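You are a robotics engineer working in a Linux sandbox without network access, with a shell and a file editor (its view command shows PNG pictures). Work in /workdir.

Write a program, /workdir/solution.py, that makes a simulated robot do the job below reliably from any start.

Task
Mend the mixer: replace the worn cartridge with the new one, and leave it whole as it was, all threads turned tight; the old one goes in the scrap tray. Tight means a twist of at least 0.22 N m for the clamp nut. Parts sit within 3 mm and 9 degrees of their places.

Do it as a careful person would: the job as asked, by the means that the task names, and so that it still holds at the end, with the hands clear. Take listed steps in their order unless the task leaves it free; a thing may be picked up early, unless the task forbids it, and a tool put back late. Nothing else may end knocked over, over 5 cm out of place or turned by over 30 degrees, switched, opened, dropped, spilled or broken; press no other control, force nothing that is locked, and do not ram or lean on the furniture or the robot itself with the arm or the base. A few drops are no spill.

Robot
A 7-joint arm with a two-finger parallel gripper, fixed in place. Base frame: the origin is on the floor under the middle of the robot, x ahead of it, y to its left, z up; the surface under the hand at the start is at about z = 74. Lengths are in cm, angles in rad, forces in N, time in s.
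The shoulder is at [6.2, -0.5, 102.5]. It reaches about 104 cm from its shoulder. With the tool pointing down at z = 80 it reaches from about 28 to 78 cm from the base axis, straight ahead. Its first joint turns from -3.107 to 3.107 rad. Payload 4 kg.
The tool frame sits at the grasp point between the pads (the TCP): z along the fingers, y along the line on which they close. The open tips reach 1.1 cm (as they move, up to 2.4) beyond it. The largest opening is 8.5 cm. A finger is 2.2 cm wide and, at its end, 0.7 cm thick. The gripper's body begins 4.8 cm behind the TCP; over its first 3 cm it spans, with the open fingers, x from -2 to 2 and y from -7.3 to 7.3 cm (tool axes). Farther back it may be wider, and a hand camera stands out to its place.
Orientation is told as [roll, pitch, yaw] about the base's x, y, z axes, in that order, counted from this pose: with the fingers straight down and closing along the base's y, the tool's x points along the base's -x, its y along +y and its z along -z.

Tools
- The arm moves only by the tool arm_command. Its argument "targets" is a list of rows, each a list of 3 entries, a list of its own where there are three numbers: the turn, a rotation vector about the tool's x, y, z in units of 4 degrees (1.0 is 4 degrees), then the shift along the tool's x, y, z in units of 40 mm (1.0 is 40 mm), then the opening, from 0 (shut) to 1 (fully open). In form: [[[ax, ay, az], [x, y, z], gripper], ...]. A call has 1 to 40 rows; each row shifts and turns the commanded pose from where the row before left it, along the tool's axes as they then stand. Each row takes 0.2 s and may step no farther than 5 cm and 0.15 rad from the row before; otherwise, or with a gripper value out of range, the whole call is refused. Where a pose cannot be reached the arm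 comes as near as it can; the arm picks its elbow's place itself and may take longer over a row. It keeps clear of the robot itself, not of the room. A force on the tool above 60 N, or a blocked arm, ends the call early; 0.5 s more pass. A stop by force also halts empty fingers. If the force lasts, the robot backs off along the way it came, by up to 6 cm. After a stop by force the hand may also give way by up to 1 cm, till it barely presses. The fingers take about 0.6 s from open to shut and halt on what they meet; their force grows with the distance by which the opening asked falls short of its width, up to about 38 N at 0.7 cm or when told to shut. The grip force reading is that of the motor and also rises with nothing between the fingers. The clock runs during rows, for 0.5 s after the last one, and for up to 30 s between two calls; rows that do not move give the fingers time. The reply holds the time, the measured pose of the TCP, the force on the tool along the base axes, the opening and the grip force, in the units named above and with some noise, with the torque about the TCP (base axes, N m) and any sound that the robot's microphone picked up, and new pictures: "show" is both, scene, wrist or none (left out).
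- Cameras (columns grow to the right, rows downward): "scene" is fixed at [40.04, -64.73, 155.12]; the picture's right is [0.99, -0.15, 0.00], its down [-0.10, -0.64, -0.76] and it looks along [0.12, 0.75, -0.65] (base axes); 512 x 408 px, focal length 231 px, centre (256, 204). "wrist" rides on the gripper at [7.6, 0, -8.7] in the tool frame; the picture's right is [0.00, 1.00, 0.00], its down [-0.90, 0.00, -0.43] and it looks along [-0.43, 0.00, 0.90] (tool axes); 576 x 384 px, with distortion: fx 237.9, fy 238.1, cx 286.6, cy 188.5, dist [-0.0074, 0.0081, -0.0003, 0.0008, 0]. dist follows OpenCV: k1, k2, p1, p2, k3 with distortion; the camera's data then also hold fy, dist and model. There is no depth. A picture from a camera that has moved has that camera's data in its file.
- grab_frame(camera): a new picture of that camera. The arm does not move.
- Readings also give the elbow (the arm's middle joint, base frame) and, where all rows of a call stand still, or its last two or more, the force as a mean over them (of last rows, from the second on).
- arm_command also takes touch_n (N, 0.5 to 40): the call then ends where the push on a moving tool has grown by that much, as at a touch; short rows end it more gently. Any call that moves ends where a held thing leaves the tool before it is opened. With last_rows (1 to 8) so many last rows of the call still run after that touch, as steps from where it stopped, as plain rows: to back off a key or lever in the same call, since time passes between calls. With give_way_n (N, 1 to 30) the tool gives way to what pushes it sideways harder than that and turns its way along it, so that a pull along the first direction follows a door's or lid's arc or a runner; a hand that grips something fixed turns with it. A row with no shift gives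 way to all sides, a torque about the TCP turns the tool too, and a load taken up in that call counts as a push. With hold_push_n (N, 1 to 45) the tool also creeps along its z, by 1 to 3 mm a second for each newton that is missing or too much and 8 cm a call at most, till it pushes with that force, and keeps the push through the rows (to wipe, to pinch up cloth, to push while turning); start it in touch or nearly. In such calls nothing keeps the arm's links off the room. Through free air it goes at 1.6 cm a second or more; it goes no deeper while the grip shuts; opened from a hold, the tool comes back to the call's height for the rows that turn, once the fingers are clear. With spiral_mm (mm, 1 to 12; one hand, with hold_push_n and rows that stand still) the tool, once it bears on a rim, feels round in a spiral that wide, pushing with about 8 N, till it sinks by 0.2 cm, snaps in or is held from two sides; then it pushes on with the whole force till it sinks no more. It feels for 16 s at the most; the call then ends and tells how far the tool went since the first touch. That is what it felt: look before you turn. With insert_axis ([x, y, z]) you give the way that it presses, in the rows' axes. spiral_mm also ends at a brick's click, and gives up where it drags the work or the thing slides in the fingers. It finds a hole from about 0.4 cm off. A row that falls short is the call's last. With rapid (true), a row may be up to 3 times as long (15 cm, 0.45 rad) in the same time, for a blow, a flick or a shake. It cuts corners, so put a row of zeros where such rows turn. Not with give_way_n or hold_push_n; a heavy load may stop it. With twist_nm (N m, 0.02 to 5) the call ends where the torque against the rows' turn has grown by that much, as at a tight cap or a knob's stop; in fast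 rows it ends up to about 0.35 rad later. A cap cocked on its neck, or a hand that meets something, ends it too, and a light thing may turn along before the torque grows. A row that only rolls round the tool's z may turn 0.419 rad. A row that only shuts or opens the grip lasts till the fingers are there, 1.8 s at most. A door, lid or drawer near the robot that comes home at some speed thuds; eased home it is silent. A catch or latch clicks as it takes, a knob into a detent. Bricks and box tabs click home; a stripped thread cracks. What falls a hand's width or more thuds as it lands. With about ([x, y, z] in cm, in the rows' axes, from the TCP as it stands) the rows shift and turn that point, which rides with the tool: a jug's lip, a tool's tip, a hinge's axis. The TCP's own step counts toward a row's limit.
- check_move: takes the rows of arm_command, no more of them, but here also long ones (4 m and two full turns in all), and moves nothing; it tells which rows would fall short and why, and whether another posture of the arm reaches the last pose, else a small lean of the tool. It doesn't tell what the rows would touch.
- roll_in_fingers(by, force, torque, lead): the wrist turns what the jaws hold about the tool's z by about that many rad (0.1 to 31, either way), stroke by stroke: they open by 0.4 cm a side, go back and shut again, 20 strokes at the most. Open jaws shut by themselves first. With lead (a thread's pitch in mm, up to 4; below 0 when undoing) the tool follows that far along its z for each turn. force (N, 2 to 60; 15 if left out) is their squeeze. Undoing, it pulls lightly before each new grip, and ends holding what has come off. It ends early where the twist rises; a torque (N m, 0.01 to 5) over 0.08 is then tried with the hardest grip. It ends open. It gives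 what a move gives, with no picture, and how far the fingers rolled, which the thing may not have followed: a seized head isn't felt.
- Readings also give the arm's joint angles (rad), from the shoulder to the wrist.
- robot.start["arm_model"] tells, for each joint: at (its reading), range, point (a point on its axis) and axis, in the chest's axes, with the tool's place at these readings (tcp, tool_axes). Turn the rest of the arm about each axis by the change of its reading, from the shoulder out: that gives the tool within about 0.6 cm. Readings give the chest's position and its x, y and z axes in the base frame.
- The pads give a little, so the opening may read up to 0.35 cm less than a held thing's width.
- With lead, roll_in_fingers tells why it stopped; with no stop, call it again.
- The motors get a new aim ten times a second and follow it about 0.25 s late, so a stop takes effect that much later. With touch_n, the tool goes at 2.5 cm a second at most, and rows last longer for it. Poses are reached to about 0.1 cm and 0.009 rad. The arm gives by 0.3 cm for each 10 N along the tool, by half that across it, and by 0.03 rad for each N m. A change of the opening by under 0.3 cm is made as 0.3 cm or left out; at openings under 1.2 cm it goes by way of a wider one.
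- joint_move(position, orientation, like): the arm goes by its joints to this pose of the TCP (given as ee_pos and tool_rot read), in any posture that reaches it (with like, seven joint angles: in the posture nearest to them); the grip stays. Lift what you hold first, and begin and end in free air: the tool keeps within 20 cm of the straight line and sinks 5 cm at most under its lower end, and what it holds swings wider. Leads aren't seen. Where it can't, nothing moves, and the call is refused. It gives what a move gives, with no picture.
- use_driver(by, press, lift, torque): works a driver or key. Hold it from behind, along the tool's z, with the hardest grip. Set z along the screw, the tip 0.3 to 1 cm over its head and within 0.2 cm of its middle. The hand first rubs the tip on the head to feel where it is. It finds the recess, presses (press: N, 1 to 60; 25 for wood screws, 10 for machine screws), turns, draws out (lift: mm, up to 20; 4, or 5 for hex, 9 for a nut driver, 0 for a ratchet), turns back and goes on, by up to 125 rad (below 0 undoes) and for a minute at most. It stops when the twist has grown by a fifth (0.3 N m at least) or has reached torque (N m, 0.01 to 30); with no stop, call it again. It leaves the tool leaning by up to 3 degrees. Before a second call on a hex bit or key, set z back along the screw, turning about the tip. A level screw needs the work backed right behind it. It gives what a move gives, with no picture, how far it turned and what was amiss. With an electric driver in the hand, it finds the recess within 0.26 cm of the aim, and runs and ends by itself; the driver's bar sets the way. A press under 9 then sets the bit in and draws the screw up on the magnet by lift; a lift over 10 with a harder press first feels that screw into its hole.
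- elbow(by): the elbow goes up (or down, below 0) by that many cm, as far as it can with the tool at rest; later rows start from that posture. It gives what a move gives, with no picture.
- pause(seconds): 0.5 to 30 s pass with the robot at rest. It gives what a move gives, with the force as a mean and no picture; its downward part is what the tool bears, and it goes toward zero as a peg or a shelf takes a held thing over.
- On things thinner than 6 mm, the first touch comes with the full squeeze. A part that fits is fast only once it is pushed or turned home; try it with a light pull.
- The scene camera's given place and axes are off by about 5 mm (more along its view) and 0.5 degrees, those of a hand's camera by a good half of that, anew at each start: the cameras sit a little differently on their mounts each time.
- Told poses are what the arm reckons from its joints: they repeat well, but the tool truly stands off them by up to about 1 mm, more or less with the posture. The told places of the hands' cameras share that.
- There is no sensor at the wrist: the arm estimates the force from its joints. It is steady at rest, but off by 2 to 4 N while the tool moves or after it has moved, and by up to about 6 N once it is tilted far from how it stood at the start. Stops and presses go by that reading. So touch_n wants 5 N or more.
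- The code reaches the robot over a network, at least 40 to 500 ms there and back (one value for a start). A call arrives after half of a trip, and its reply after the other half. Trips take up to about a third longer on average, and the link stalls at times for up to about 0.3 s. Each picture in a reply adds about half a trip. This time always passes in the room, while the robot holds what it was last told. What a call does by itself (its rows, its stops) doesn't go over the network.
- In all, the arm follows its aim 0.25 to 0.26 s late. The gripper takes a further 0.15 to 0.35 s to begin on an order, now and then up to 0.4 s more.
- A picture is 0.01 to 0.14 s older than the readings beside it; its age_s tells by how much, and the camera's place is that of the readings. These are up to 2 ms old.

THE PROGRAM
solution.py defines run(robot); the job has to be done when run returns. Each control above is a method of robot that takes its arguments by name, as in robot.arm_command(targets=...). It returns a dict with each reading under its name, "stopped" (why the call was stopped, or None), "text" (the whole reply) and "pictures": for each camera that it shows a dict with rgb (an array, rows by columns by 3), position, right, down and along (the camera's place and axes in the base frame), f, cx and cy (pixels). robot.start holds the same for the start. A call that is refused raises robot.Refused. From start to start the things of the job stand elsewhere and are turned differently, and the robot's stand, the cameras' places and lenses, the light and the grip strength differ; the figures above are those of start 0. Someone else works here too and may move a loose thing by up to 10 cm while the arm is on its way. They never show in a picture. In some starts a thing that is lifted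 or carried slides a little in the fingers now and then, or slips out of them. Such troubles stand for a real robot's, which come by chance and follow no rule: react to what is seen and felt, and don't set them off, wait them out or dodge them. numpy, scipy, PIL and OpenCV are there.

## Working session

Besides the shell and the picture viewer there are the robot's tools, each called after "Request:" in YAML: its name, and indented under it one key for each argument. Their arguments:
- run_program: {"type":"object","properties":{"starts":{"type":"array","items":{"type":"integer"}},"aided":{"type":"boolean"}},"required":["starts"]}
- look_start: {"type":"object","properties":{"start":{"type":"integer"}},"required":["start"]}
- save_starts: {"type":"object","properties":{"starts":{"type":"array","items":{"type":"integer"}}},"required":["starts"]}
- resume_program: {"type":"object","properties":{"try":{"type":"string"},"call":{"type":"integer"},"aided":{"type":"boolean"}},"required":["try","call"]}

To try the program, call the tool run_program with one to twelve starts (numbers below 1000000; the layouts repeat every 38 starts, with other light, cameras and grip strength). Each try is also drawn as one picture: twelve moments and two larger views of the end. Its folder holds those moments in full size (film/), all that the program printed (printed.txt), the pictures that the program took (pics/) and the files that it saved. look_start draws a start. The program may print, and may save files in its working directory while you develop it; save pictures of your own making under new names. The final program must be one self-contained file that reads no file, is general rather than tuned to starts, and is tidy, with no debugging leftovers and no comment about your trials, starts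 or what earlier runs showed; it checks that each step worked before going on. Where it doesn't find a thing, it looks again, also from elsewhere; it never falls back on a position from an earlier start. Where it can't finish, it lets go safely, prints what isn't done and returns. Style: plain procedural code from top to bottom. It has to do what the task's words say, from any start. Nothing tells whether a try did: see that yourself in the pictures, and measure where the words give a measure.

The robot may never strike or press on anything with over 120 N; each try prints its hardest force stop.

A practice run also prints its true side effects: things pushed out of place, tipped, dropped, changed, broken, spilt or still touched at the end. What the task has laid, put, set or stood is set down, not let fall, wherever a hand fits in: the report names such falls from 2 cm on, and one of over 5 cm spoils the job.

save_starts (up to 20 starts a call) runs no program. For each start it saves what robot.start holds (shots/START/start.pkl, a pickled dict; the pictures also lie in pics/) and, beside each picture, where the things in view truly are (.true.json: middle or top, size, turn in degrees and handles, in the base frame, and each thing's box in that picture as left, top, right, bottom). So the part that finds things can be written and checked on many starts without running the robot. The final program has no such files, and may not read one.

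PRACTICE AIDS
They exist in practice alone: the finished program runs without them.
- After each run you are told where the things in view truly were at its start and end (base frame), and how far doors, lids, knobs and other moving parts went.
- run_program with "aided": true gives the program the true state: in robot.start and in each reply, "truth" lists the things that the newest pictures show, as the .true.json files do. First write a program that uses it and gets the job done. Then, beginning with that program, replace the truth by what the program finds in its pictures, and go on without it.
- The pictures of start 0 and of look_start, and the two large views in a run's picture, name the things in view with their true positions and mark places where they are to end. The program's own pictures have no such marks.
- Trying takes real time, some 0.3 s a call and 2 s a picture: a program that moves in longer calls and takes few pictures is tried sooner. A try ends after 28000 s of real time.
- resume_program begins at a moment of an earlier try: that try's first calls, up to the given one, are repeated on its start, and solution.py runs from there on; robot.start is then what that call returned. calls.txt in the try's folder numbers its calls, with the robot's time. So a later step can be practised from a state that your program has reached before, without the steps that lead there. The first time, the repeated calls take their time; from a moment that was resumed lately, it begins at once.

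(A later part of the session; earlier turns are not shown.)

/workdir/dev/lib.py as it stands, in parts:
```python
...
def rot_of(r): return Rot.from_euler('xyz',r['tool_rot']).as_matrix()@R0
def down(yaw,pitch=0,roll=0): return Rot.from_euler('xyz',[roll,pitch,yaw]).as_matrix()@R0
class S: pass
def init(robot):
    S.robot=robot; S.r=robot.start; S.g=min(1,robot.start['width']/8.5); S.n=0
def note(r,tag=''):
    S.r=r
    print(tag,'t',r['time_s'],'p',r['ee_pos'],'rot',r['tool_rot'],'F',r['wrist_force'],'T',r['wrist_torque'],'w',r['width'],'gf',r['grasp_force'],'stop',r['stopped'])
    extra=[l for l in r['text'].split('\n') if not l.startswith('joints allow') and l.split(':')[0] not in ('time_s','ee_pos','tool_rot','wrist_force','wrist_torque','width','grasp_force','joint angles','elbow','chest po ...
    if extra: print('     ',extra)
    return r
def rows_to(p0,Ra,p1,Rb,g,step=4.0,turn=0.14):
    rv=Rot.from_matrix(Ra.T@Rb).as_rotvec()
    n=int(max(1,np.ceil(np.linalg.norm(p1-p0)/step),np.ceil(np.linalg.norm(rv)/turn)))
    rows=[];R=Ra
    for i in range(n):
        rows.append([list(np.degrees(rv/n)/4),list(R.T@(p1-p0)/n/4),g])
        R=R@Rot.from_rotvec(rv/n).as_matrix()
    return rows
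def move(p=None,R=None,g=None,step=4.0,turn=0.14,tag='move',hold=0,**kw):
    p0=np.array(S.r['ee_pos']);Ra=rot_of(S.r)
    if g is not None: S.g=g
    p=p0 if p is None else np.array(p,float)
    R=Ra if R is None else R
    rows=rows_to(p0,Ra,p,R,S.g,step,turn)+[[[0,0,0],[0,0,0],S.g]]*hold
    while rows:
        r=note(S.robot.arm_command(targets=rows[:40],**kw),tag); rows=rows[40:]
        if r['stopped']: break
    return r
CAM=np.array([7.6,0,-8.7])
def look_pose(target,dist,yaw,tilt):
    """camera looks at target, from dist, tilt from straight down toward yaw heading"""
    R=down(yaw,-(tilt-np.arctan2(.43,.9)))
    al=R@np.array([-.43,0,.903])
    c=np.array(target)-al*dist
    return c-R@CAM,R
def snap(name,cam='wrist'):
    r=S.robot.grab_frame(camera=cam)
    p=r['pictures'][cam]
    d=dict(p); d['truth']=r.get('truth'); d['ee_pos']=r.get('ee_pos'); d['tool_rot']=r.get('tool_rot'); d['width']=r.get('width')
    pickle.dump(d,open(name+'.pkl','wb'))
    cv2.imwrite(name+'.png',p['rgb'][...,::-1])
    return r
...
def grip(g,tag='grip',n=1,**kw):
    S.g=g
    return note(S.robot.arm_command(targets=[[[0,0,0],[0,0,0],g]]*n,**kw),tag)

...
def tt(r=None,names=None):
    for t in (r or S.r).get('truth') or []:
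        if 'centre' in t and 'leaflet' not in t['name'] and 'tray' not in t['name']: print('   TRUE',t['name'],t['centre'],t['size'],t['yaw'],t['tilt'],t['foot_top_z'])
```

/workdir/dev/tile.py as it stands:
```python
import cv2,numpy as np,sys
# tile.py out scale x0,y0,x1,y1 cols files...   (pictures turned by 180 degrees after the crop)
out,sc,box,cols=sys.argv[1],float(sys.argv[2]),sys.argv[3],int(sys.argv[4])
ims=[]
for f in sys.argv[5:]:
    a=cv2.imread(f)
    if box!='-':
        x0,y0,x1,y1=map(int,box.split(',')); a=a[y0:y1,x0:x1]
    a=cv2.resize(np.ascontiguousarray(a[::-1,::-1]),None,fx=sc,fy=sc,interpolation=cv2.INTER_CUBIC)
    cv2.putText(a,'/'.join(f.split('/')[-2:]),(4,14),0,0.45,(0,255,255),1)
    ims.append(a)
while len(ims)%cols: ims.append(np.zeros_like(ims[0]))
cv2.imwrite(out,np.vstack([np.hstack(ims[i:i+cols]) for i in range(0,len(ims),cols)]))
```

View /workdir/pics/t.png

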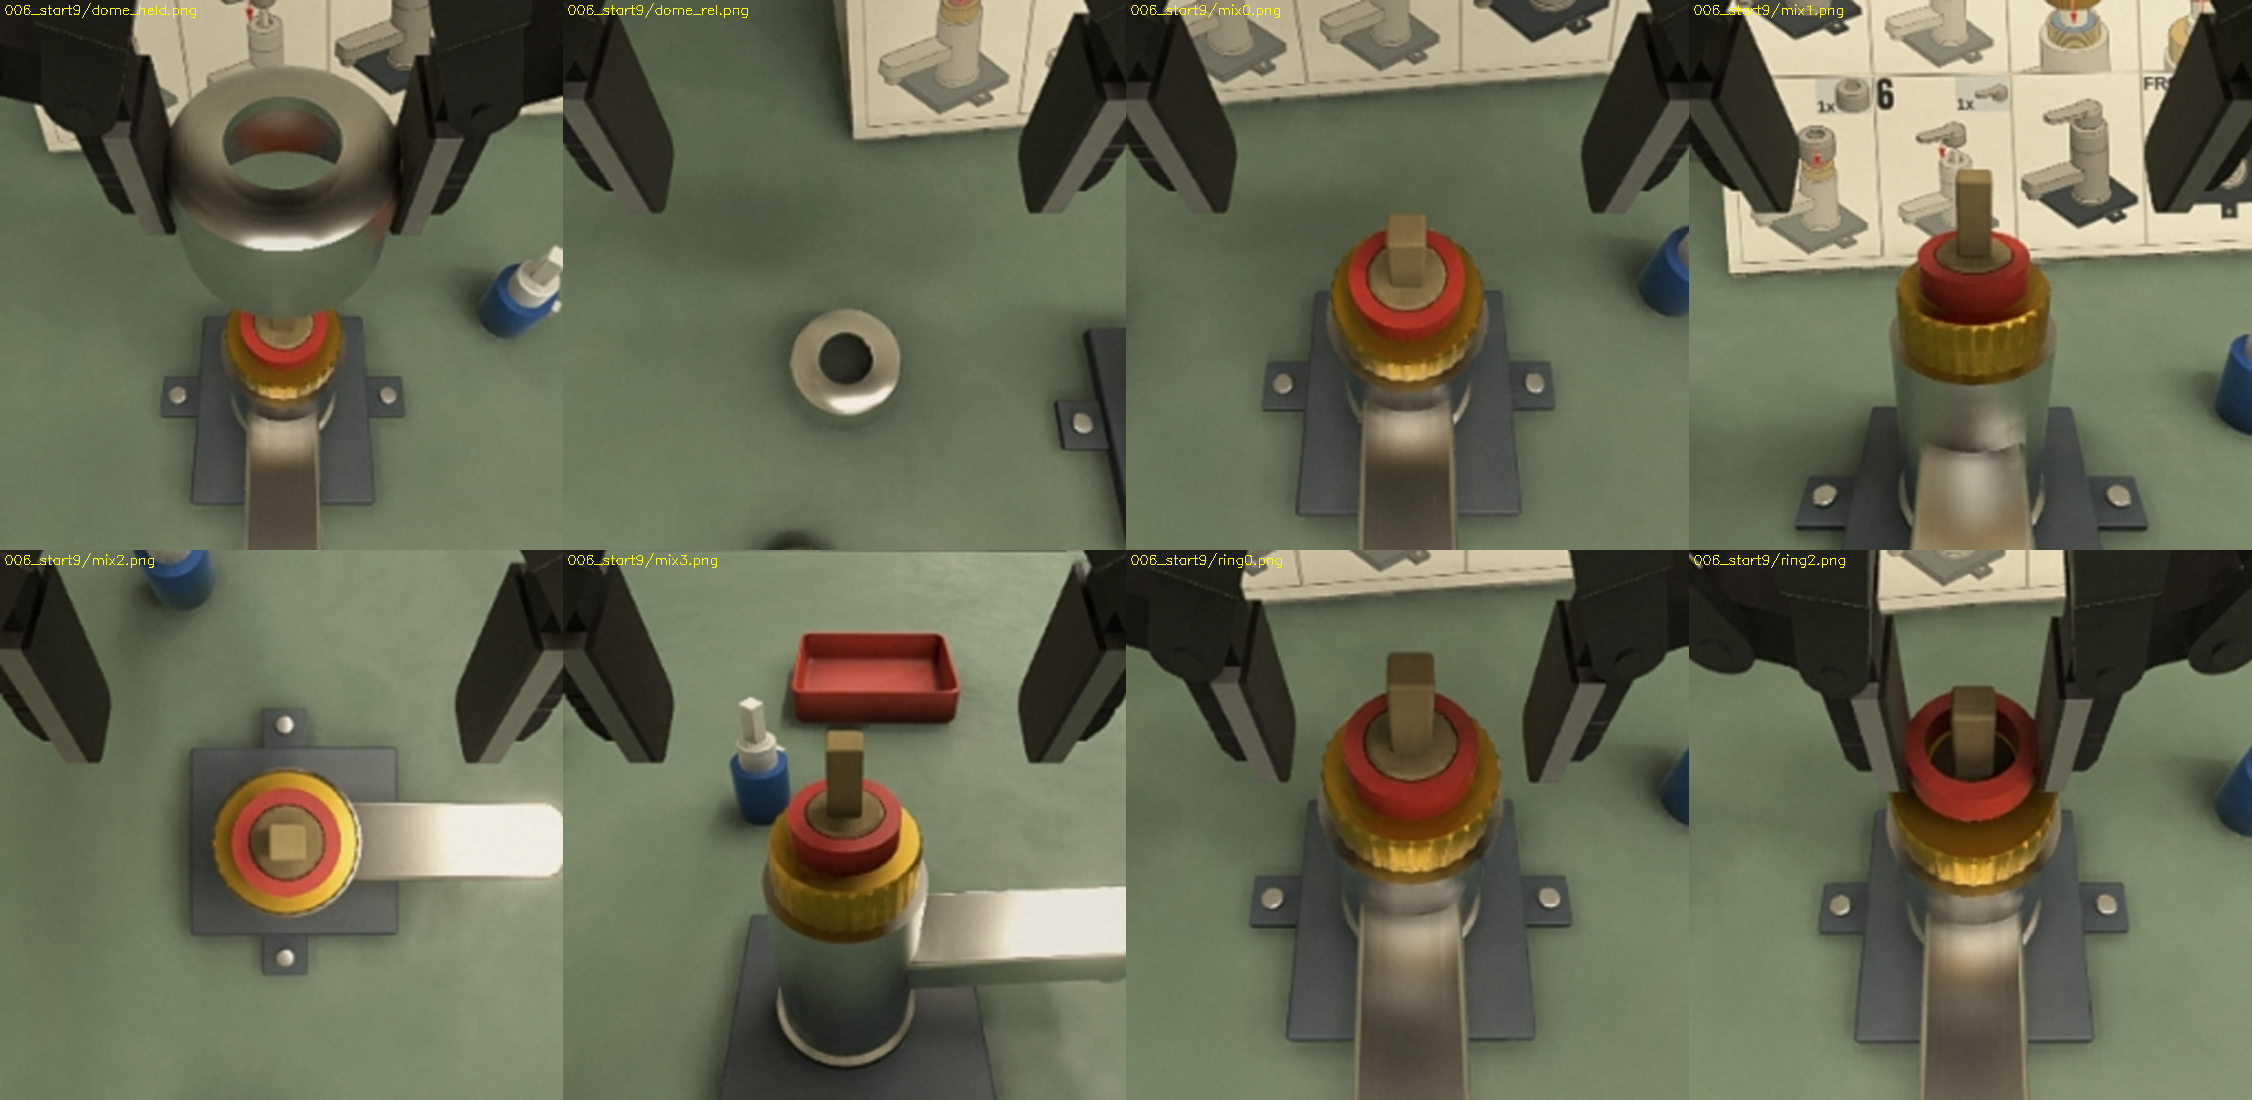

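```bash
cd /workdir; python3 - <<'EOF'
s=open('dev/lib.py').read()
s=s.replace("S.n=0\n","S.n=0; sync()\ndef sync(): S.p=np.array(S.r['ee_pos']); S.R=rot_of(S.r)\n")
a=s.index("def move("); b=s.index("CAM=")
s=s[:a]+'''def move(p=None,R=None,g=None,step=4.0,turn=0.14,tag='move',hold=0,**kw):
    if g is not None: S.g=g
    p=S.p if p is None else np.array(p,float)
    R=S.R if R is None else R
    rows=rows_to(S.p,S.R,p,R,S.g,step,turn)+[[[0,0,0],[0,0,0],S.g]]*hold
    S.p,S.R=p,R
    while rows:
        r=note(S.robot.arm_command(targets=rows[:40],**kw),tag); rows=rows[40:]
        if r['stopped']: sync(); break
    if not r['stopped']: print('      err',np.round(np.array(r['ee_pos'])-p,2),np.round(Rot.from_matrix(rot_of(r)@R.T).as_rotvec(),3))
    return r
'''+s[b:]
open('dev/lib.py','w').write(s)
EOF
cat > dev/e5.py <<'EOF'
def run(robot):
    init(robot); S.g=0.3
    D=down(0)
    move([62.5,4,96],D)
    snap('ring_held')
    move([50,14,96],D)
    move([50,14,78.5],D)
    move([50,14,76],D,step=0.3,touch_n=6,tag='touch')
    grip(0.6,n=2)
    move([50,14,96],D)
    tt(snap('ring_rel'))
    move([62.5,4,96],D,g=0.8)
    snap('nut_a')
    move([62.5,4,86.1],D,step=2)
    snap('nut0')
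    r=note(robot.roll_in_fingers(by=-3,force=40,lead=-1.5),'roll')
    print(r.keys())
    tt(snap('nut1'))
    r=note(robot.roll_in_fingers(by=-3,force=40,lead=-1.5),'roll')
    tt(snap('nut2'))
EOF
cat dev/lib.py dev/e5.py > solution.py
```

```text
(no output)
```

Request:
resume_program:
  try: "006_start9"
  call: 70
  aided: true

```text
start 9: the program ran to its end; ended at 170 s after 16 calls; force stops 0; side effects: none; picture: runs/007_start9/film.png
truly, at the start (base frame, cm): new cartridge middle [67.9, -10.4, 77.9], turned 145.0 degrees; mixer lever middle [59.7, 4.0, 88.6], turned -90.0 degrees; trim dome middle [62.5, 4.0, 85.2], turned -90.0 degrees; scrap tray top [60.5, -26.0, 74.4], turned -90.0 degrees
truly, at the end (base frame, cm): new cartridge middle [67.9, -10.4, 77.9], turned 145.0 degrees; limit ring middle [50.1, 14.0, 74.5], turned -90.0 degrees; mixer lever middle [52.3, 24.0, 75.8], turned -90.0 degrees; clamp nut middle [62.5, 4.0, 84.6], turned -106.0 degrees; trim dome middle [65.1, 22.0, 75.7], turned -91.0 degrees; worn cartridge middle [62.6, 4.0, 84.9], turned -90.0 degrees; scrap tray top [60.5, -26.0, 74.4], turned -90.0 degrees; mixer leaflet middle [92.7, 1.6, 87.3], turned -84.0 degrees; scrap tray middle [60.5, -26.0, 75.5], turned -90.0 degrees
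 T [-0.12, -0.05, 0.01] w 5.09 gf 0.0 stop None
      ['mean force: [0.23, -0.09, 0.77]']
move t 101.5 p [49.99, 13.96, 95.83] rot [0.0, -0.002, 0.0] F [-0.2, -0.7, 0.3] T [0.09, -0.01, -0.08] w 5.09 gf 0.1 stop None
      err [-0.01 -0.04 -0.17] [ 0.    -0.002  0.   ]
   TRUE new cartridge [67.9, -10.4, 77.9] [3.5, 3.8, 7.8] 145.0 0 [74.0, 81.8]
   TRUE limit ring [50.1, 14.0, 74.5] [3.4, 3.4, 1.0] -90.0 0 [74.0, 75.0]
   TRUE mixer lever [52.3, 24.0, 75.8] [4.0, 9.4, 3.5] -90.0 0 [74.0, 77.5]
   TRUE clamp nut [62.5, 4.0, 84.4] [4.8, 4.8, 1.7] -90.0 0 [83.6, 85.3]
   TRUE trim dome [65.1, 22.0, 75.7] [5.5, 5.5, 3.4] -91.0 0 [74.0, 77.3]
move t 104.1 p [62.45, 4.08, 95.94] rot [0.0, -0.002, 0.0] F [-0.8, -2.1, 0.3] T [0.16, -0.11, -0.02] w 6.77 gf 0.1 stop None
      err [-0.05  0.08 -0.06] [ 0.    -0.002  0.   ]
move t 106.1 p [62.48, 4.05, 86.01] rot [0.0, -0.002, 0.0] F [0.8, -1.7, 1.0] T [0.17, 0.1, 0.05] w 6.77 gf 0.1 stop None
      err [-0.02  0.05 -0.09] [ 0.    -0.002  0.   ]
roll t 137.6 p [62.49, 4.0, 86.23] rot [-0.012, -0.002, -0.141] F [-0.2, -1.4, 0.4] T [0.08, -0.15, 0.0] w 7.08 gf 0.1 stop None
      ['mean force: [-0.14, -1.45, 0.39]', 'fingers rolled: -3.002', 'strokes: 3']
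dict_keys(['stopped', 'text', 'time_s', 'ee_pos', 'tool_rot', 'wrist_force', 'mean force', 'wrist_torque', 'width', 'grasp_force', 'joint angles', 'elbow', 'chest position', 'chest axes', 'fingers rolled', 'strokes', 'truth', 'pictures'])
   TRUE new cartridge [67.9, -10.4, 77.9] [3.5, 3.8, 7.8] 145.0 0 [74.0, 81.8]
   TRUE limit ring [50.1, 14.0, 74.5] [3.4, 3.4, 1.0] -90.0 0 [74.0, 75.0]
   TRUE mixer lever [52.3, 24.0, 75.8] [4.0, 9.4, 3.5] -90.0 0 [74.0, 77.5]
   TRUE clamp nut [62.5, 4.0, 84.5] [4.8, 4.8, 1.7] 82.0 0 [83.7, 85.4]
   TRUE trim dome [65.1, 22.0, 75.7] [5.5, 5.5, 3.4] -91.0 0 [74.0, 77.3]
   TRUE worn cartridge [62.6, 4.0, 84.9] [3.5, 3.8, 7.8] -90.0 0 [81.0, 88.8]
roll t 169.4 p [62.51, 4.01, 86.28] rot [-0.017, -0.01, -0.278] F [1.1, -1.4, -0.5] T [0.06, 0.18, -0.15] w 7.08 gf 0.1 stop None
      ['mean force: [0.86, -1.63, -0.55]', 'fingers rolled: -3.002', 'strokes: 3']
   TRUE new cartridge [67.9, -10.4, 77.9] [3.5, 3.8, 7.8] 145.0 0 [74.0, 81.8]
   TRUE mixer lever [52.3, 24.0, 75.8] [4.0, 9.4, 3.5] -90.0 0 [74.0, 77.5]
   TRUE clamp nut [62.5, 4.0, 84.6] [4.8, 4.8, 1.7] -106.0 0 [83.8, 85.5]
   TRUE trim dome [65.1, 22.0, 75.7] [5.5, 5.5, 3.4] -91.0 0 [74.0, 77.3]
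   TRUE worn cartridge [62.6, 4.0, 84.9] [3.5, 3.8, 7.8] -90.0 0 [81.0, 88.8]
```

```bash
cd /workdir; cat runs/007_start9/printed.txt | grep -v -E "TRUE (new|mixer|trim)"; tail -4 runs/007_start9/calls.txt
```

```text
move t 90.4 p [62.53, 3.91, 95.81] rot [0.002, 0.0, -0.002] F [0.2, -0.5, 0.6] T [-0.1, -0.08, -0.09] w 3.41 gf 40.4 stop None
      err [ 0.03 -0.09 -0.19] [ 0.002 -0.    -0.002]
move t 92.5 p [50.03, 13.89, 95.92] rot [0.002, 0.002, -0.002] F [1.0, -1.6, -0.2] T [0.13, 0.13, -0.06] w 3.41 gf 40.1 stop None
      err [ 0.03 -0.11 -0.08] [ 0.002  0.002 -0.002]
move t 94.9 p [50.08, 13.99, 78.51] rot [-0.002, 0.004, -0.002] F [-0.3, -0.7, 0.7] T [-0.02, -0.03, -0.07] w 3.41 gf 39.9 stop None
      err [ 0.08 -0.01  0.01] [-0.002  0.004 -0.002]
touch t 97.6 p [49.99, 13.95, 76.56] rot [-0.002, 0.004, 0.0] F [0.0, 0.0, 1.3] T [-0.13, -0.07, 0.0] w 3.41 gf 40.6 stop stopped in row 9: the force on the tool changed by as much as was asked; the commanded pose now lies on the row's line, as far along as the tool got
      ["stopped in row 9: the force on the tool changed by as much as was asked; the commanded pose now lies on the row's line, as far along as the tool got"]
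grip t 99.0 p [50.0, 13.95, 76.56] rot [-0.002, 0.004, -0.002] F [0.3, -0.1, 0.7] T [-0.12, -0.05, 0.01] w 5.09 gf 0.0 stop None
      ['mean force: [0.23, -0.09, 0.77]']
move t 101.5 p [49.99, 13.96, 95.83] rot [0.0, -0.002, 0.0] F [-0.2, -0.7, 0.3] T [0.09, -0.01, -0.08] w 5.09 gf 0.1 stop None
      err [-0.01 -0.04 -0.17] [ 0.    -0.002  0.   ]
   TRUE limit ring [50.1, 14.0, 74.5] [3.4, 3.4, 1.0] -90.0 0 [74.0, 75.0]
   TRUE clamp nut [62.5, 4.0, 84.4] [4.8, 4.8, 1.7] -90.0 0 [83.6, 85.3]
move t 104.1 p [62.45, 4.08, 95.94] rot [0.0, -0.002, 0.0] F [-0.8, -2.1, 0.3] T [0.16, -0.11, -0.02] w 6.77 gf 0.1 stop None
      err [-0.05  0.08 -0.06] [ 0.    -0.002  0.   ]
move t 106.1 p [62.48, 4.05, 86.01] rot [0.0, -0.002, 0.0] F [0.8, -1.7, 1.0] T [0.17, 0.1, 0.05] w 6.77 gf 0.1 stop None
      err [-0.02  0.05 -0.09] [ 0.    -0.002  0.   ]
roll t 137.6 p [62.49, 4.0, 86.23] rot [-0.012, -0.002, -0.141] F [-0.2, -1.4, 0.4] T [0.08, -0.15, 0.0] w 7.08 gf 0.1 stop None
      ['mean force: [-0.14, -1.45, 0.39]', 'fingers rolled: -3.002', 'strokes: 3']
dict_keys(['stopped', 'text', 'time_s', 'ee_pos', 'tool_rot', 'wrist_force', 'mean force', 'wrist_torque', 'width', 'grasp_force', 'joint angles', 'elbow', 'chest position', 'chest axes', 'fingers rolled', 'strokes', 'truth', 'pictures'])
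   TRUE limit ring [50.1, 14.0, 74.5] [3.4, 3.4, 1.0] -90.0 0 [74.0, 75.0]
   TRUE clamp nut [62.5, 4.0, 84.5] [4.8, 4.8, 1.7] 82.0 0 [83.7, 85.4]
   TRUE worn cartridge [62.6, 4.0, 84.9] [3.5, 3.8, 7.8] -90.0 0 [81.0, 88.8]
roll t 169.4 p [62.51, 4.01, 86.28] rot [-0.017, -0.01, -0.278] F [1.1, -1.4, -0.5] T [0.06, 0.18, -0.15] w 7.08 gf 0.1 stop None
      ['mean force: [0.86, -1.63, -0.55]', 'fingers rolled: -3.002', 'strokes: 3']
   TRUE clamp nut [62.5, 4.0, 84.6] [4.8, 4.8, 1.7] -106.0 0 [83.8, 85.5]
   TRUE worn cartridge [62.6, 4.0, 84.9] [3.5, 3.8, 7.8] -90.0 0 [81.0, 88.8]
83 137.6 s roll_in_fingers
84 137.8 s grab_frame
85 169.4 s roll_in_fingers
86 169.5 s grab_frame
```

```bash
cd /workdir; cat > dev/e6.py <<'EOF'
def run(robot):
    init(robot); S.g=0.8
    D=down(0)
    move([62.5,4,86.3],D)
    r=note(robot.roll_in_fingers(by=-25,force=30,lead=-2),'roll'); sync()
    tt(snap('nut1'))
EOF
cat dev/lib.py dev/e6.py > solution.py
```

```text
(no output)
```

Request:
resume_program:
  try: "007_start9"
  call: 85
  aided: true

```text
start 9: the program ran to its end; ended at 244 s after 3 calls; force stops 0; side effects: none; picture: runs/008_start9/film.png
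truly, at the start (base frame, cm): new cartridge middle [67.9, -10.4, 77.9], turned 145.0 degrees; mixer lever middle [59.7, 4.0, 88.6], turned -90.0 degrees; trim dome middle [62.5, 4.0, 85.2], turned -90.0 degrees; scrap tray top [60.5, -26.0, 74.4], turned -90.0 degrees
truly, at the end (base frame, cm): new cartridge middle [67.9, -10.4, 77.9], turned 145.0 degrees; limit ring middle [50.1, 14.0, 74.5], turned -90.0 degrees; mixer lever middle [52.3, 24.0, 75.8], turned -90.0 degrees; clamp nut middle [62.5, 4.0, 85.0], turned -85.0 degrees; trim dome middle [65.1, 22.0, 75.7], turned -91.0 degrees; worn cartridge middle [62.6, 4.0, 84.9], turned -90.0 degrees; scrap tray top [60.5, -26.0, 74.4], turned -90.0 degrees; mixer leaflet middle [92.7, 1.6, 87.3], turned -84.0 degrees; scrap tray middle [60.5, -26.0, 75.5], turned -90.0 degrees
move t 170.9 p [62.49, 4.0, 86.31] rot [0.005, 0.0, 0.004] F [0.1, -1.3, 0.5] T [-0.04, 0.01, -0.05] w 6.79 gf 0.0 stop None
      err [-0.01  0.    0.01] [0.005 0.    0.004]
roll t 243.8 p [62.51, 4.03, 86.8] rot [-0.01, 0.0, 0.347] F [0.4, -1.1, 1.3] T [-0.05, 0.04, -0.14] w 7.03 gf 0.0 stop None
      ['mean force: [0.44, -1.11, 1.32]', 'fingers rolled: -12.915', 'strokes: 5']
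   TRUE new cartridge [67.9, -10.4, 77.9] [3.5, 3.8, 7.8] 145.0 0 [74.0, 81.8]
   TRUE limit ring [50.1, 14.0, 74.5] [3.4, 3.4, 1.0] -90.0 0 [74.0, 75.0]
   TRUE mixer lever [52.3, 24.0, 75.8] [4.0, 9.4, 3.5] -90.0 0 [74.0, 77.5]
   TRUE clamp nut [62.5, 4.0, 85.0] [4.8, 4.8, 1.7] -85.0 0 [84.2, 85.9]
   TRUE trim dome [65.1, 22.0, 75.7] [5.5, 5.5, 3.4] -91.0 0 [74.0, 77.3]
   TRUE worn cartridge [62.6, 4.0, 84.9] [3.5, 3.8, 7.8] -90.0 0 [81.0, 88.8]
```

```bash
cd /workdir; tail -4 runs/008_start9/calls.txt
```

```text
85 169.4 s roll_in_fingers
86 170.9 s arm_command
87 243.8 s roll_in_fingers
88 244.0 s grab_frame
```

```bash
cd /workdir; cat > dev/e7.py <<'EOF'
def run(robot):
    init(robot); S.g=0.8
    D=down(0)
    for k in range(3):
        r=note(robot.roll_in_fingers(by=-6,force=30,lead=-2),'roll'); sync()
        tt(snap(f'nut{k}'))
        if r['width']<5.2: break
EOF
cat dev/lib.py dev/e7.py > solution.py
```

```text
(no output)
```

Request:
resume_program:
  try: "008_start9"
  call: 87
  aided: true

```text
start 9: the program ran to its end; ended at 264 s after 2 calls; force stops 0; side effects: mx nut is still touched; picture: runs/009_start9/film.png
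truly, at the start (base frame, cm): new cartridge middle [67.9, -10.4, 77.9], turned 145.0 degrees; mixer lever middle [59.7, 4.0, 88.6], turned -90.0 degrees; trim dome middle [62.5, 4.0, 85.2], turned -90.0 degrees; scrap tray top [60.5, -26.0, 74.4], turned -90.0 degrees
truly, at the end (base frame, cm): new cartridge middle [67.9, -10.4, 77.9], turned 145.0 degrees; limit ring middle [50.1, 14.0, 74.5], turned -90.0 degrees; mixer lever middle [52.3, 24.0, 75.8], turned -90.0 degrees; clamp nut middle [62.5, 4.0, 85.7], turned 95.0 degrees; trim dome middle [65.1, 22.0, 75.7], turned -91.0 degrees; worn cartridge middle [62.6, 4.0, 84.9], turned -90.0 degrees; scrap tray top [60.5, -26.0, 74.4], turned -90.0 degrees; mixer leaflet middle [92.7, 1.6, 87.3], turned -84.0 degrees; scrap tray middle [60.5, -26.0, 75.5], turned -90.0 degrees
roll t 263.9 p [62.52, 4.05, 87.41] rot [-0.016, -0.003, 0.342] F [0.5, -2.5, -1.9] T [0.11, 0.0, -0.03] w 4.75 gf 40.0 stop it has come off its thread and is still held
      ['fingers rolled: -3.142', 'strokes: 2', 'stopped: it has come off its thread and is still held']
   TRUE new cartridge [67.9, -10.4, 77.9] [3.5, 3.8, 7.8] 145.0 0 [74.0, 81.8]
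   TRUE limit ring [50.1, 14.0, 74.5] [3.4, 3.4, 1.0] -90.0 0 [74.0, 75.0]
   TRUE mixer lever [52.3, 24.0, 75.8] [4.0, 9.4, 3.5] -90.0 0 [74.0, 77.5]
   TRUE clamp nut [62.5, 4.0, 85.7] [4.8, 4.8, 1.7] 95.0 2 [84.7, 86.6]
   TRUE trim dome [65.1, 22.0, 75.7] [5.5, 5.5, 3.4] -91.0 0 [74.0, 77.3]
   TRUE worn cartridge [62.6, 4.0, 84.9] [3.5, 3.8, 7.8] -90.0 0 [81.0, 88.8]
```

```bash
cd /workdir; tail -4 runs/009_start9/calls.txt
```

```text
86 170.9 s arm_command
87 243.8 s roll_in_fingers
88 263.9 s roll_in_fingers
89 264.0 s grab_frame
```

```bash
cd /workdir; cat > dev/e8.py <<'EOF'
def run(robot):
    init(robot); S.g=0
    D=down(0)
    move([62.5,4,96],step=1)
    move([62.5,4,96],D)
    tt(snap('nut_held'))
    move([42,10,96],D)
    move([42,10,78.5],D)
    move([42,10,75.5],D,step=0.3,touch_n=6,tag='touch')
    grip(0.8,n=2)
    move([42,10,96],D)
    tt(snap('nut_rel'))
    move([62.5,4,96],D,g=0.7)
    M=np.array([62.5,4,85.])
    for i,(t,d,yaw,tilt) in enumerate([(M,16,0,0.45),(M,17,-1.57,0.0),(M,16,-1.57,0.8),(M,16,-2.8,0.6)]):
        p,R=look_pose(t,d,yaw,tilt); move(p,R,1); r=snap(f'mix{i}')
    move([62.5,4,96],down(-1.5))
    move([62.5,4,96],D,g=0.5)
    move([62.5,4,87.3],D,step=2)
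    grip(0,n=2)
    snap('cart0')
    for k in range(8):
        r=note(robot.arm_command(targets=[[[0,0,0],[0,0,-0.05],S.g]]),'pull')
    sync()
    tt(snap('cart1'))
    move([62.5,4,100],D,step=1)
    tt(snap('cart2'))
    move([60.5,-26,100],D)
    move([60.5,-26,83],D)
    move([60.5,-26,79],D,step=0.3,touch_n=6,tag='touch')
    grip(0.6,n=2)
    move([60.5,-26,100],D)
    tt(snap('cart3'))
    move([62.5,4,100],D)
    for i,(t,d,yaw,tilt) in enumerate([(M,14,0,0.45),(M,14,-1.57,0.0),(M,14,-1.57,0.8),(M,14,-2.8,0.6)]):
        p,R=look_pose(t,d,yaw,tilt); move(p,R,1); r=snap(f'body{i}')
    move([62.5,4,100],down(-1.5))
    move([62.5,4,100],D)
EOF
cat dev/lib.py dev/e8.py > solution.py
```

```text
(no output)
```

Request:
resume_program:
  try: "009_start9"
  call: 88
  aided: true

```text
start 9: the program ran to its end; ended at 343 s after 51 calls; force stops 0; side effects: none; picture: runs/010_start9/film.png
truly, at the start (base frame, cm): new cartridge middle [67.9, -10.4, 77.9], turned 145.0 degrees; mixer lever middle [59.7, 4.0, 88.6], turned -90.0 degrees; trim dome middle [62.5, 4.0, 85.2], turned -90.0 degrees; scrap tray top [60.5, -26.0, 74.4], turned -90.0 degrees
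truly, at the end (base frame, cm): new cartridge middle [67.9, -10.4, 77.9], turned 145.0 degrees; limit ring middle [50.1, 14.0, 74.5], turned -90.0 degrees; mixer lever middle [52.3, 24.0, 75.8], turned -90.0 degrees; clamp nut middle [42.0, 9.8, 74.9], turned 76.0 degrees; trim dome middle [65.1, 22.0, 75.7], turned -91.0 degrees; worn cartridge middle [60.6, -26.1, 78.3], turned -89.0 degrees; scrap tray top [60.5, -26.0, 74.4], turned -90.0 degrees; mixer leaflet middle [92.7, 1.6, 87.3], turned -84.0 degrees; scrap tray middle [60.5, -26.0, 75.5], turned -90.0 degrees
t 319.5 p [60.5, -26.06, 80.7] rot [-0.005, 0.0, 0.0] F [0.1, -1.7, 1.5] T [0.11, 0.02, -0.05] w 2.28 gf 40.6 stop stopped in row 11: the force on the tool changed by as much as was asked; the commanded pose now lies on the row's line, as far along as the tool got
      ["stopped in row 11: the force on the tool changed by as much as was asked; the commanded pose now lies on the row's line, as far along as the tool got"]
grip t 321.0 p [60.5, -26.06, 80.7] rot [-0.005, 0.0, 0.0] F [0.4, -1.8, 1.0] T [0.12, 0.01, -0.05] w 5.16 gf 0.0 stop None
      ['mean force: [0.34, -1.72, 1.08]']
move t 323.4 p [60.47, -26.02, 99.95] rot [0.003, 0.001, -0.002] F [-0.4, -0.5, 0.0] T [-0.09, -0.16, 0.08] w 5.16 gf 0.1 stop None
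      err [-0.03 -0.02 -0.05] [ 0.003  0.001 -0.002]
   TRUE new cartridge [67.9, -10.4, 77.9] [3.5, 3.8, 7.8] 145.0 0 [74.0, 81.8]
   TRUE limit ring [50.1, 14.0, 74.5] [3.4, 3.4, 1.0] -90.0 0 [74.0, 75.0]
   TRUE mixer lever [52.3, 24.0, 75.8] [4.0, 9.4, 3.5] -90.0 0 [74.0, 77.5]
   TRUE clamp nut [42.0, 9.8, 74.9] [4.8, 4.8, 1.7] 76.0 0 [74.0, 75.7]
   TRUE trim dome [65.1, 22.0, 75.7] [5.5, 5.5, 3.4] -91.0 0 [74.0, 77.3]
   TRUE worn cartridge [60.6, -26.1, 78.3] [3.5, 3.8, 7.8] -89.0 0 [74.4, 82.2]
move t 326.0 p [62.51, 3.95, 99.99] rot [-0.002, 0.002, -0.003] F [-0.4, -0.5, 0.8] T [-0.08, -0.06, -0.09] w 5.16 gf 0.0 stop None
      err [ 0.01 -0.05 -0.01] [-0.002  0.002 -0.003]
move t 328.1 p [64.05, 3.98, 88.99] rot [0.002, 0.002, -0.002] F [0.6, -1.4, 0.6] T [0.11, 0.04, -0.05] w 8.52 gf 0.0 stop None
      err [-0.01 -0.02  0.04] [ 0.002  0.006 -0.002]
move t 331.6 p [62.5, 0.89, 87.94] rot [-0.004, 0.452, -1.576] F [0.0, -1.2, 0.2] T [0.07, 0.0, -0.17] w 8.52 gf 0.2 stop None
      err [-0.    0.02  0.06] [ 0.006  0.004 -0.004]
move t 334.5 p [62.55, 3.87, 89.22] rot [0.0, -0.349, -1.573] F [0.5, -1.5, 0.4] T [0.12, -0.14, 0.1] w 8.52 gf 0.2 stop None
      err [ 0.05 -0.02 -0.03] [ 0.005 -0.    -0.003]
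move t 337.3 p [61.61, 3.68, 89.18] rot [0.0, -0.154, -2.804] F [0.7, -2.6, 0.0] T [0.19, 0.06, -0.07] w 8.52 gf 0.1 stop None
      err [0.01 0.   0.04] [ 0.    -0.    -0.004]
move t 340.4 p [62.53, 3.91, 100.08] rot [-0.002, 0.007, -1.499] F [-0.6, -0.6, -0.6] T [-0.05, -0.14, -0.1] w 8.52 gf 0.0 stop None
      err [ 0.03 -0.09  0.08] [0.007 0.002 0.001]
move t 343.3 p [62.54, 3.96, 100.02] rot [0.002, 0.0, -0.002] F [-1.1, -2.0, -0.9] T [0.15, -0.23, -0.07] w 8.52 gf 0.1 stop None
      err [ 0.04 -0.04  0.02] [ 0.002 -0.    -0.002]
```

```bash
cd /workdir; d=runs/010_start9; tail -2 $d/calls.txt; cat $d/printed.txt | grep -v -E "TRUE (new|mixer|trim|limit)|err|stopped in row.*\]$" | cut -c1-150;  python3 dev/tile.py pics/t.png 2 160,70,416,320 4 $d/nut_held.png $d/nut_rel.png $d/mix?.png $d/cart0.png $d/cart2.png $d/body?.png
```

```text
138 340.4 s arm_command
139 343.3 s arm_command
move t 266.3 p [62.46, 4.01, 96.03] rot [-0.015, -0.003, 0.342] F [2.0, -1.1, -0.6] T [0.07, 0.21, -0.08] w 4.75 gf 41.1 stop None
move t 267.8 p [62.52, 3.95, 96.04] rot [0.0, -0.002, 0.005] F [0.3, -0.8, -0.6] T [0.04, 0.01, 0.06] w 4.75 gf 40.5 stop None
   TRUE clamp nut [62.5, 4.0, 94.3] [4.8, 4.8, 1.7] 76.0 1 [93.4, 95.2]
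   TRUE worn cartridge [62.6, 4.0, 84.9] [3.5, 3.8, 7.8] -90.0 0 [81.0, 88.8]
move t 270.1 p [41.95, 9.83, 96.0] rot [0.002, 0.0, 0.005] F [0.1, -1.1, 0.1] T [0.05, -0.06, 0.01] w 4.75 gf 40.0 stop None
move t 272.6 p [42.03, 9.89, 78.52] rot [0.0, 0.0, 0.007] F [-0.6, -0.8, -0.9] T [0.03, -0.11, -0.06] w 4.75 gf 40.8 stop None
touch t 275.0 p [42.01, 9.8, 76.62] rot [0.001, 0.0, 0.007] F [-0.9, -0.5, 1.6] T [-0.02, -0.2, 0.11] w 4.75 gf 40.6 stop stopped in row 9: the force 
grip t 276.4 p [42.02, 9.78, 76.62] rot [0.0, 0.0, 0.007] F [-0.5, -0.7, 1.7] T [-0.03, -0.17, 0.1] w 6.84 gf 0.1 stop None
      ['mean force: [-0.61, -0.67, 1.51]']
move t 278.1 p [41.97, 10.07, 96.01] rot [0.002, 0.002, -0.003] F [0.2, -1.6, -0.6] T [0.09, 0.07, -0.14] w 6.84 gf 0.0 stop None
   TRUE clamp nut [42.0, 9.8, 74.9] [4.8, 4.8, 1.7] 76.0 0 [74.0, 75.7]
   TRUE worn cartridge [62.6, 4.0, 84.9] [3.5, 3.8, 7.8] -90.0 0 [81.0, 88.8]
move t 280.4 p [62.51, 3.93, 95.97] rot [0.002, 0.005, -0.002] F [-0.5, -1.5, -0.3] T [0.09, -0.2, -0.02] w 5.93 gf 0.0 stop None
move t 282.0 p [63.23, 3.98, 90.74] rot [0.0, -0.005, -0.002] F [-0.7, -1.2, 0.3] T [0.12, -0.13, -0.01] w 8.52 gf 0.0 stop None
move t 285.3 p [62.51, 0.97, 90.82] rot [-0.003, 0.443, -1.581] F [-0.1, 0.2, 0.8] T [-0.11, 0.04, -0.16] w 8.52 gf 0.0 stop None
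move t 287.5 p [62.5, 5.18, 90.67] rot [-0.002, -0.356, -1.574] F [0.0, -1.4, -0.8] T [-0.06, -0.05, 0.06] w 8.52 gf 0.1 stop None
move t 290.3 p [62.76, 4.01, 90.84] rot [0.0, -0.154, -2.808] F [-0.6, -1.4, 0.6] T [0.11, -0.19, -0.13] w 8.52 gf 0.0 stop None
move t 293.2 p [62.56, 3.96, 95.99] rot [-0.002, 0.002, -1.505] F [-0.9, -2.0, 0.5] T [0.02, -0.27, -0.02] w 8.52 gf 0.1 stop None
move t 296.1 p [62.59, 4.01, 96.0] rot [0.002, -0.001, -0.002] F [0.1, -1.2, 1.3] T [0.1, -0.02, -0.09] w 4.27 gf 0.1 stop None
move t 297.8 p [62.54, 3.97, 87.26] rot [0.0, -0.002, -0.005] F [0.1, -1.6, 0.8] T [0.06, -0.1, 0.07] w 4.27 gf 0.0 stop None
grip t 299.4 p [62.54, 3.99, 87.31] rot [0.002, -0.002, -0.005] F [0.0, -1.5, 1.0] T [0.1, -0.1, 0.05] w 2.28 gf 40.6 stop None
      ['mean force: [-0.01, -1.53, 0.91]']
pull t 300.6 p [62.54, 3.99, 87.31] rot [0.002, -0.002, -0.005] F [0.6, -1.2, -3.8] T [0.07, -0.15, 0.05] w 2.28 gf 40.6 stop None
pull t 301.5 p [62.54, 3.99, 87.31] rot [0.002, -0.002, -0.005] F [0.7, -1.3, -9.4] T [0.06, -0.14, 0.06] w 2.28 gf 40.4 stop None
pull t 302.4 p [62.56, 3.99, 87.39] rot [0.002, 0.0, -0.005] F [0.1, -1.8, -13.1] T [0.14, -0.1, 0.04] w 2.28 gf 41.1 stop None
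pull t 303.2 p [62.55, 3.99, 87.6] rot [0.002, 0.0, -0.005] F [-0.1, -1.4, -14.1] T [0.03, -0.07, -0.03] w 2.28 gf 41.1 stop None
pull t 304.1 p [62.54, 3.99, 87.81] rot [0.002, 0.0, -0.005] F [-0.2, -1.0, -14.3] T [0.0, -0.02, -0.03] w 2.28 gf 40.8 stop None
pull t 305.0 p [62.56, 4.01, 88.45] rot [0.002, 0.0, -0.003] F [-1.0, -2.3, -12.3] T [0.21, -0.08, -0.12] w 2.28 gf 40.7 stop None
pull t 305.9 p [62.55, 3.99, 88.62] rot [0.002, 0.0, -0.005] F [-0.4, -1.9, -14.2] T [0.12, -0.09, -0.1] w 2.28 gf 40.7 stop None
pull t 306.8 p [62.54, 4.01, 88.82] rot [0.002, 0.0, -0.005] F [-0.7, -1.8, -13.9] T [0.01, -0.17, -0.14] w 2.28 gf 40.7 stop None
   TRUE clamp nut [42.0, 9.8, 74.9] [4.8, 4.8, 1.7] 76.0 0 [74.0, 75.7]
   TRUE worn cartridge [62.6, 4.0, 86.4] [3.5, 3.8, 7.8] -90.0 0 [82.5, 90.3]
move t 310.9 p [62.56, 4.02, 100.06] rot [0.002, -0.002, -0.005] F [1.7, -1.6, -1.5] T [0.11, 0.2, -0.02] w 2.28 gf 40.5 stop None
   TRUE clamp nut [42.0, 9.8, 74.9] [4.8, 4.8, 1.7] 76.0 0 [74.0, 75.7]
   TRUE worn cartridge [62.6, 4.0, 97.6] [3.5, 3.8, 7.8] -90.0 0 [93.7, 101.6]
move t 314.2 p [60.55, -25.86, 100.05] rot [-0.007, 0.0, 0.0] F [0.1, -1.9, -1.6] T [0.09, -0.04, 0.0] w 2.28 gf 40.7 stop None
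move t 316.6 p [60.49, -25.99, 83.18] rot [-0.005, 0.0, -0.001] F [0.1, -1.7, -1.0] T [0.1, -0.15, -0.1] w 2.28 gf 40.6 stop None
touch t 319.5 p [60.5, -26.06, 80.7] rot [-0.005, 0.0, 0.0] F [0.1, -1.7, 1.5] T [0.11, 0.02, -0.05] w 2.28 gf 40.6 stop stopped in row 11: the force 
grip t 321.0 p [60.5, -26.06, 80.7] rot [-0.005, 0.0, 0.0] F [0.4, -1.8, 1.0] T [0.12, 0.01, -0.05] w 5.16 gf 0.0 stop None
      ['mean force: [0.34, -1.72, 1.08]']
move t 323.4 p [60.47, -26.02, 99.95] rot [0.003, 0.001, -0.002] F [-0.4, -0.5, 0.0] T [-0.09, -0.16, 0.08] w 5.16 gf 0.1 stop None
   TRUE clamp nut [42.0, 9.8, 74.9] [4.8, 4.8, 1.7] 76.0 0 [74.0, 75.7]
   TRUE worn cartridge [60.6, -26.1, 78.3] [3.5, 3.8, 7.8] -89.0 0 [74.4, 82.2]
move t 326.0 p [62.51, 3.95, 99.99] rot [-0.002, 0.002, -0.003] F [-0.4, -0.5, 0.8] T [-0.08, -0.06, -0.09] w 5.16 gf 0.0 stop None
move t 328.1 p [64.05, 3.98, 88.99] rot [0.002, 0.002, -0.002] F [0.6, -1.4, 0.6] T [0.11, 0.04, -0.05] w 8.52 gf 0.0 stop None
move t 331.6 p [62.5, 0.89, 87.94] rot [-0.004, 0.452, -1.576] F [0.0, -1.2, 0.2] T [0.07, 0.0, -0.17] w 8.52 gf 0.2 stop None
move t 334.5 p [62.55, 3.87, 89.22] rot [0.0, -0.349, -1.573] F [0.5, -1.5, 0.4] T [0.12, -0.14, 0.1] w 8.52 gf 0.2 stop None
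move t 337.3 p [61.61, 3.68, 89.18] rot [0.0, -0.154, -2.804] F [0.7, -2.6, 0.0] T [0.19, 0.06, -0.07] w 8.52 gf 0.1 stop None
move t 340.4 p [62.53, 3.91, 100.08] rot [-0.002, 0.007, -1.499] F [-0.6, -0.6, -0.6] T [-0.05, -0.14, -0.1] w 8.52 gf 0.0 stop None
move t 343.3 p [62.54, 3.96, 100.02] rot [0.002, 0.0, -0.002] F [-1.1, -2.0, -0.9] T [0.15, -0.23, -0.07] w 8.52 gf 0.1 stop None
```

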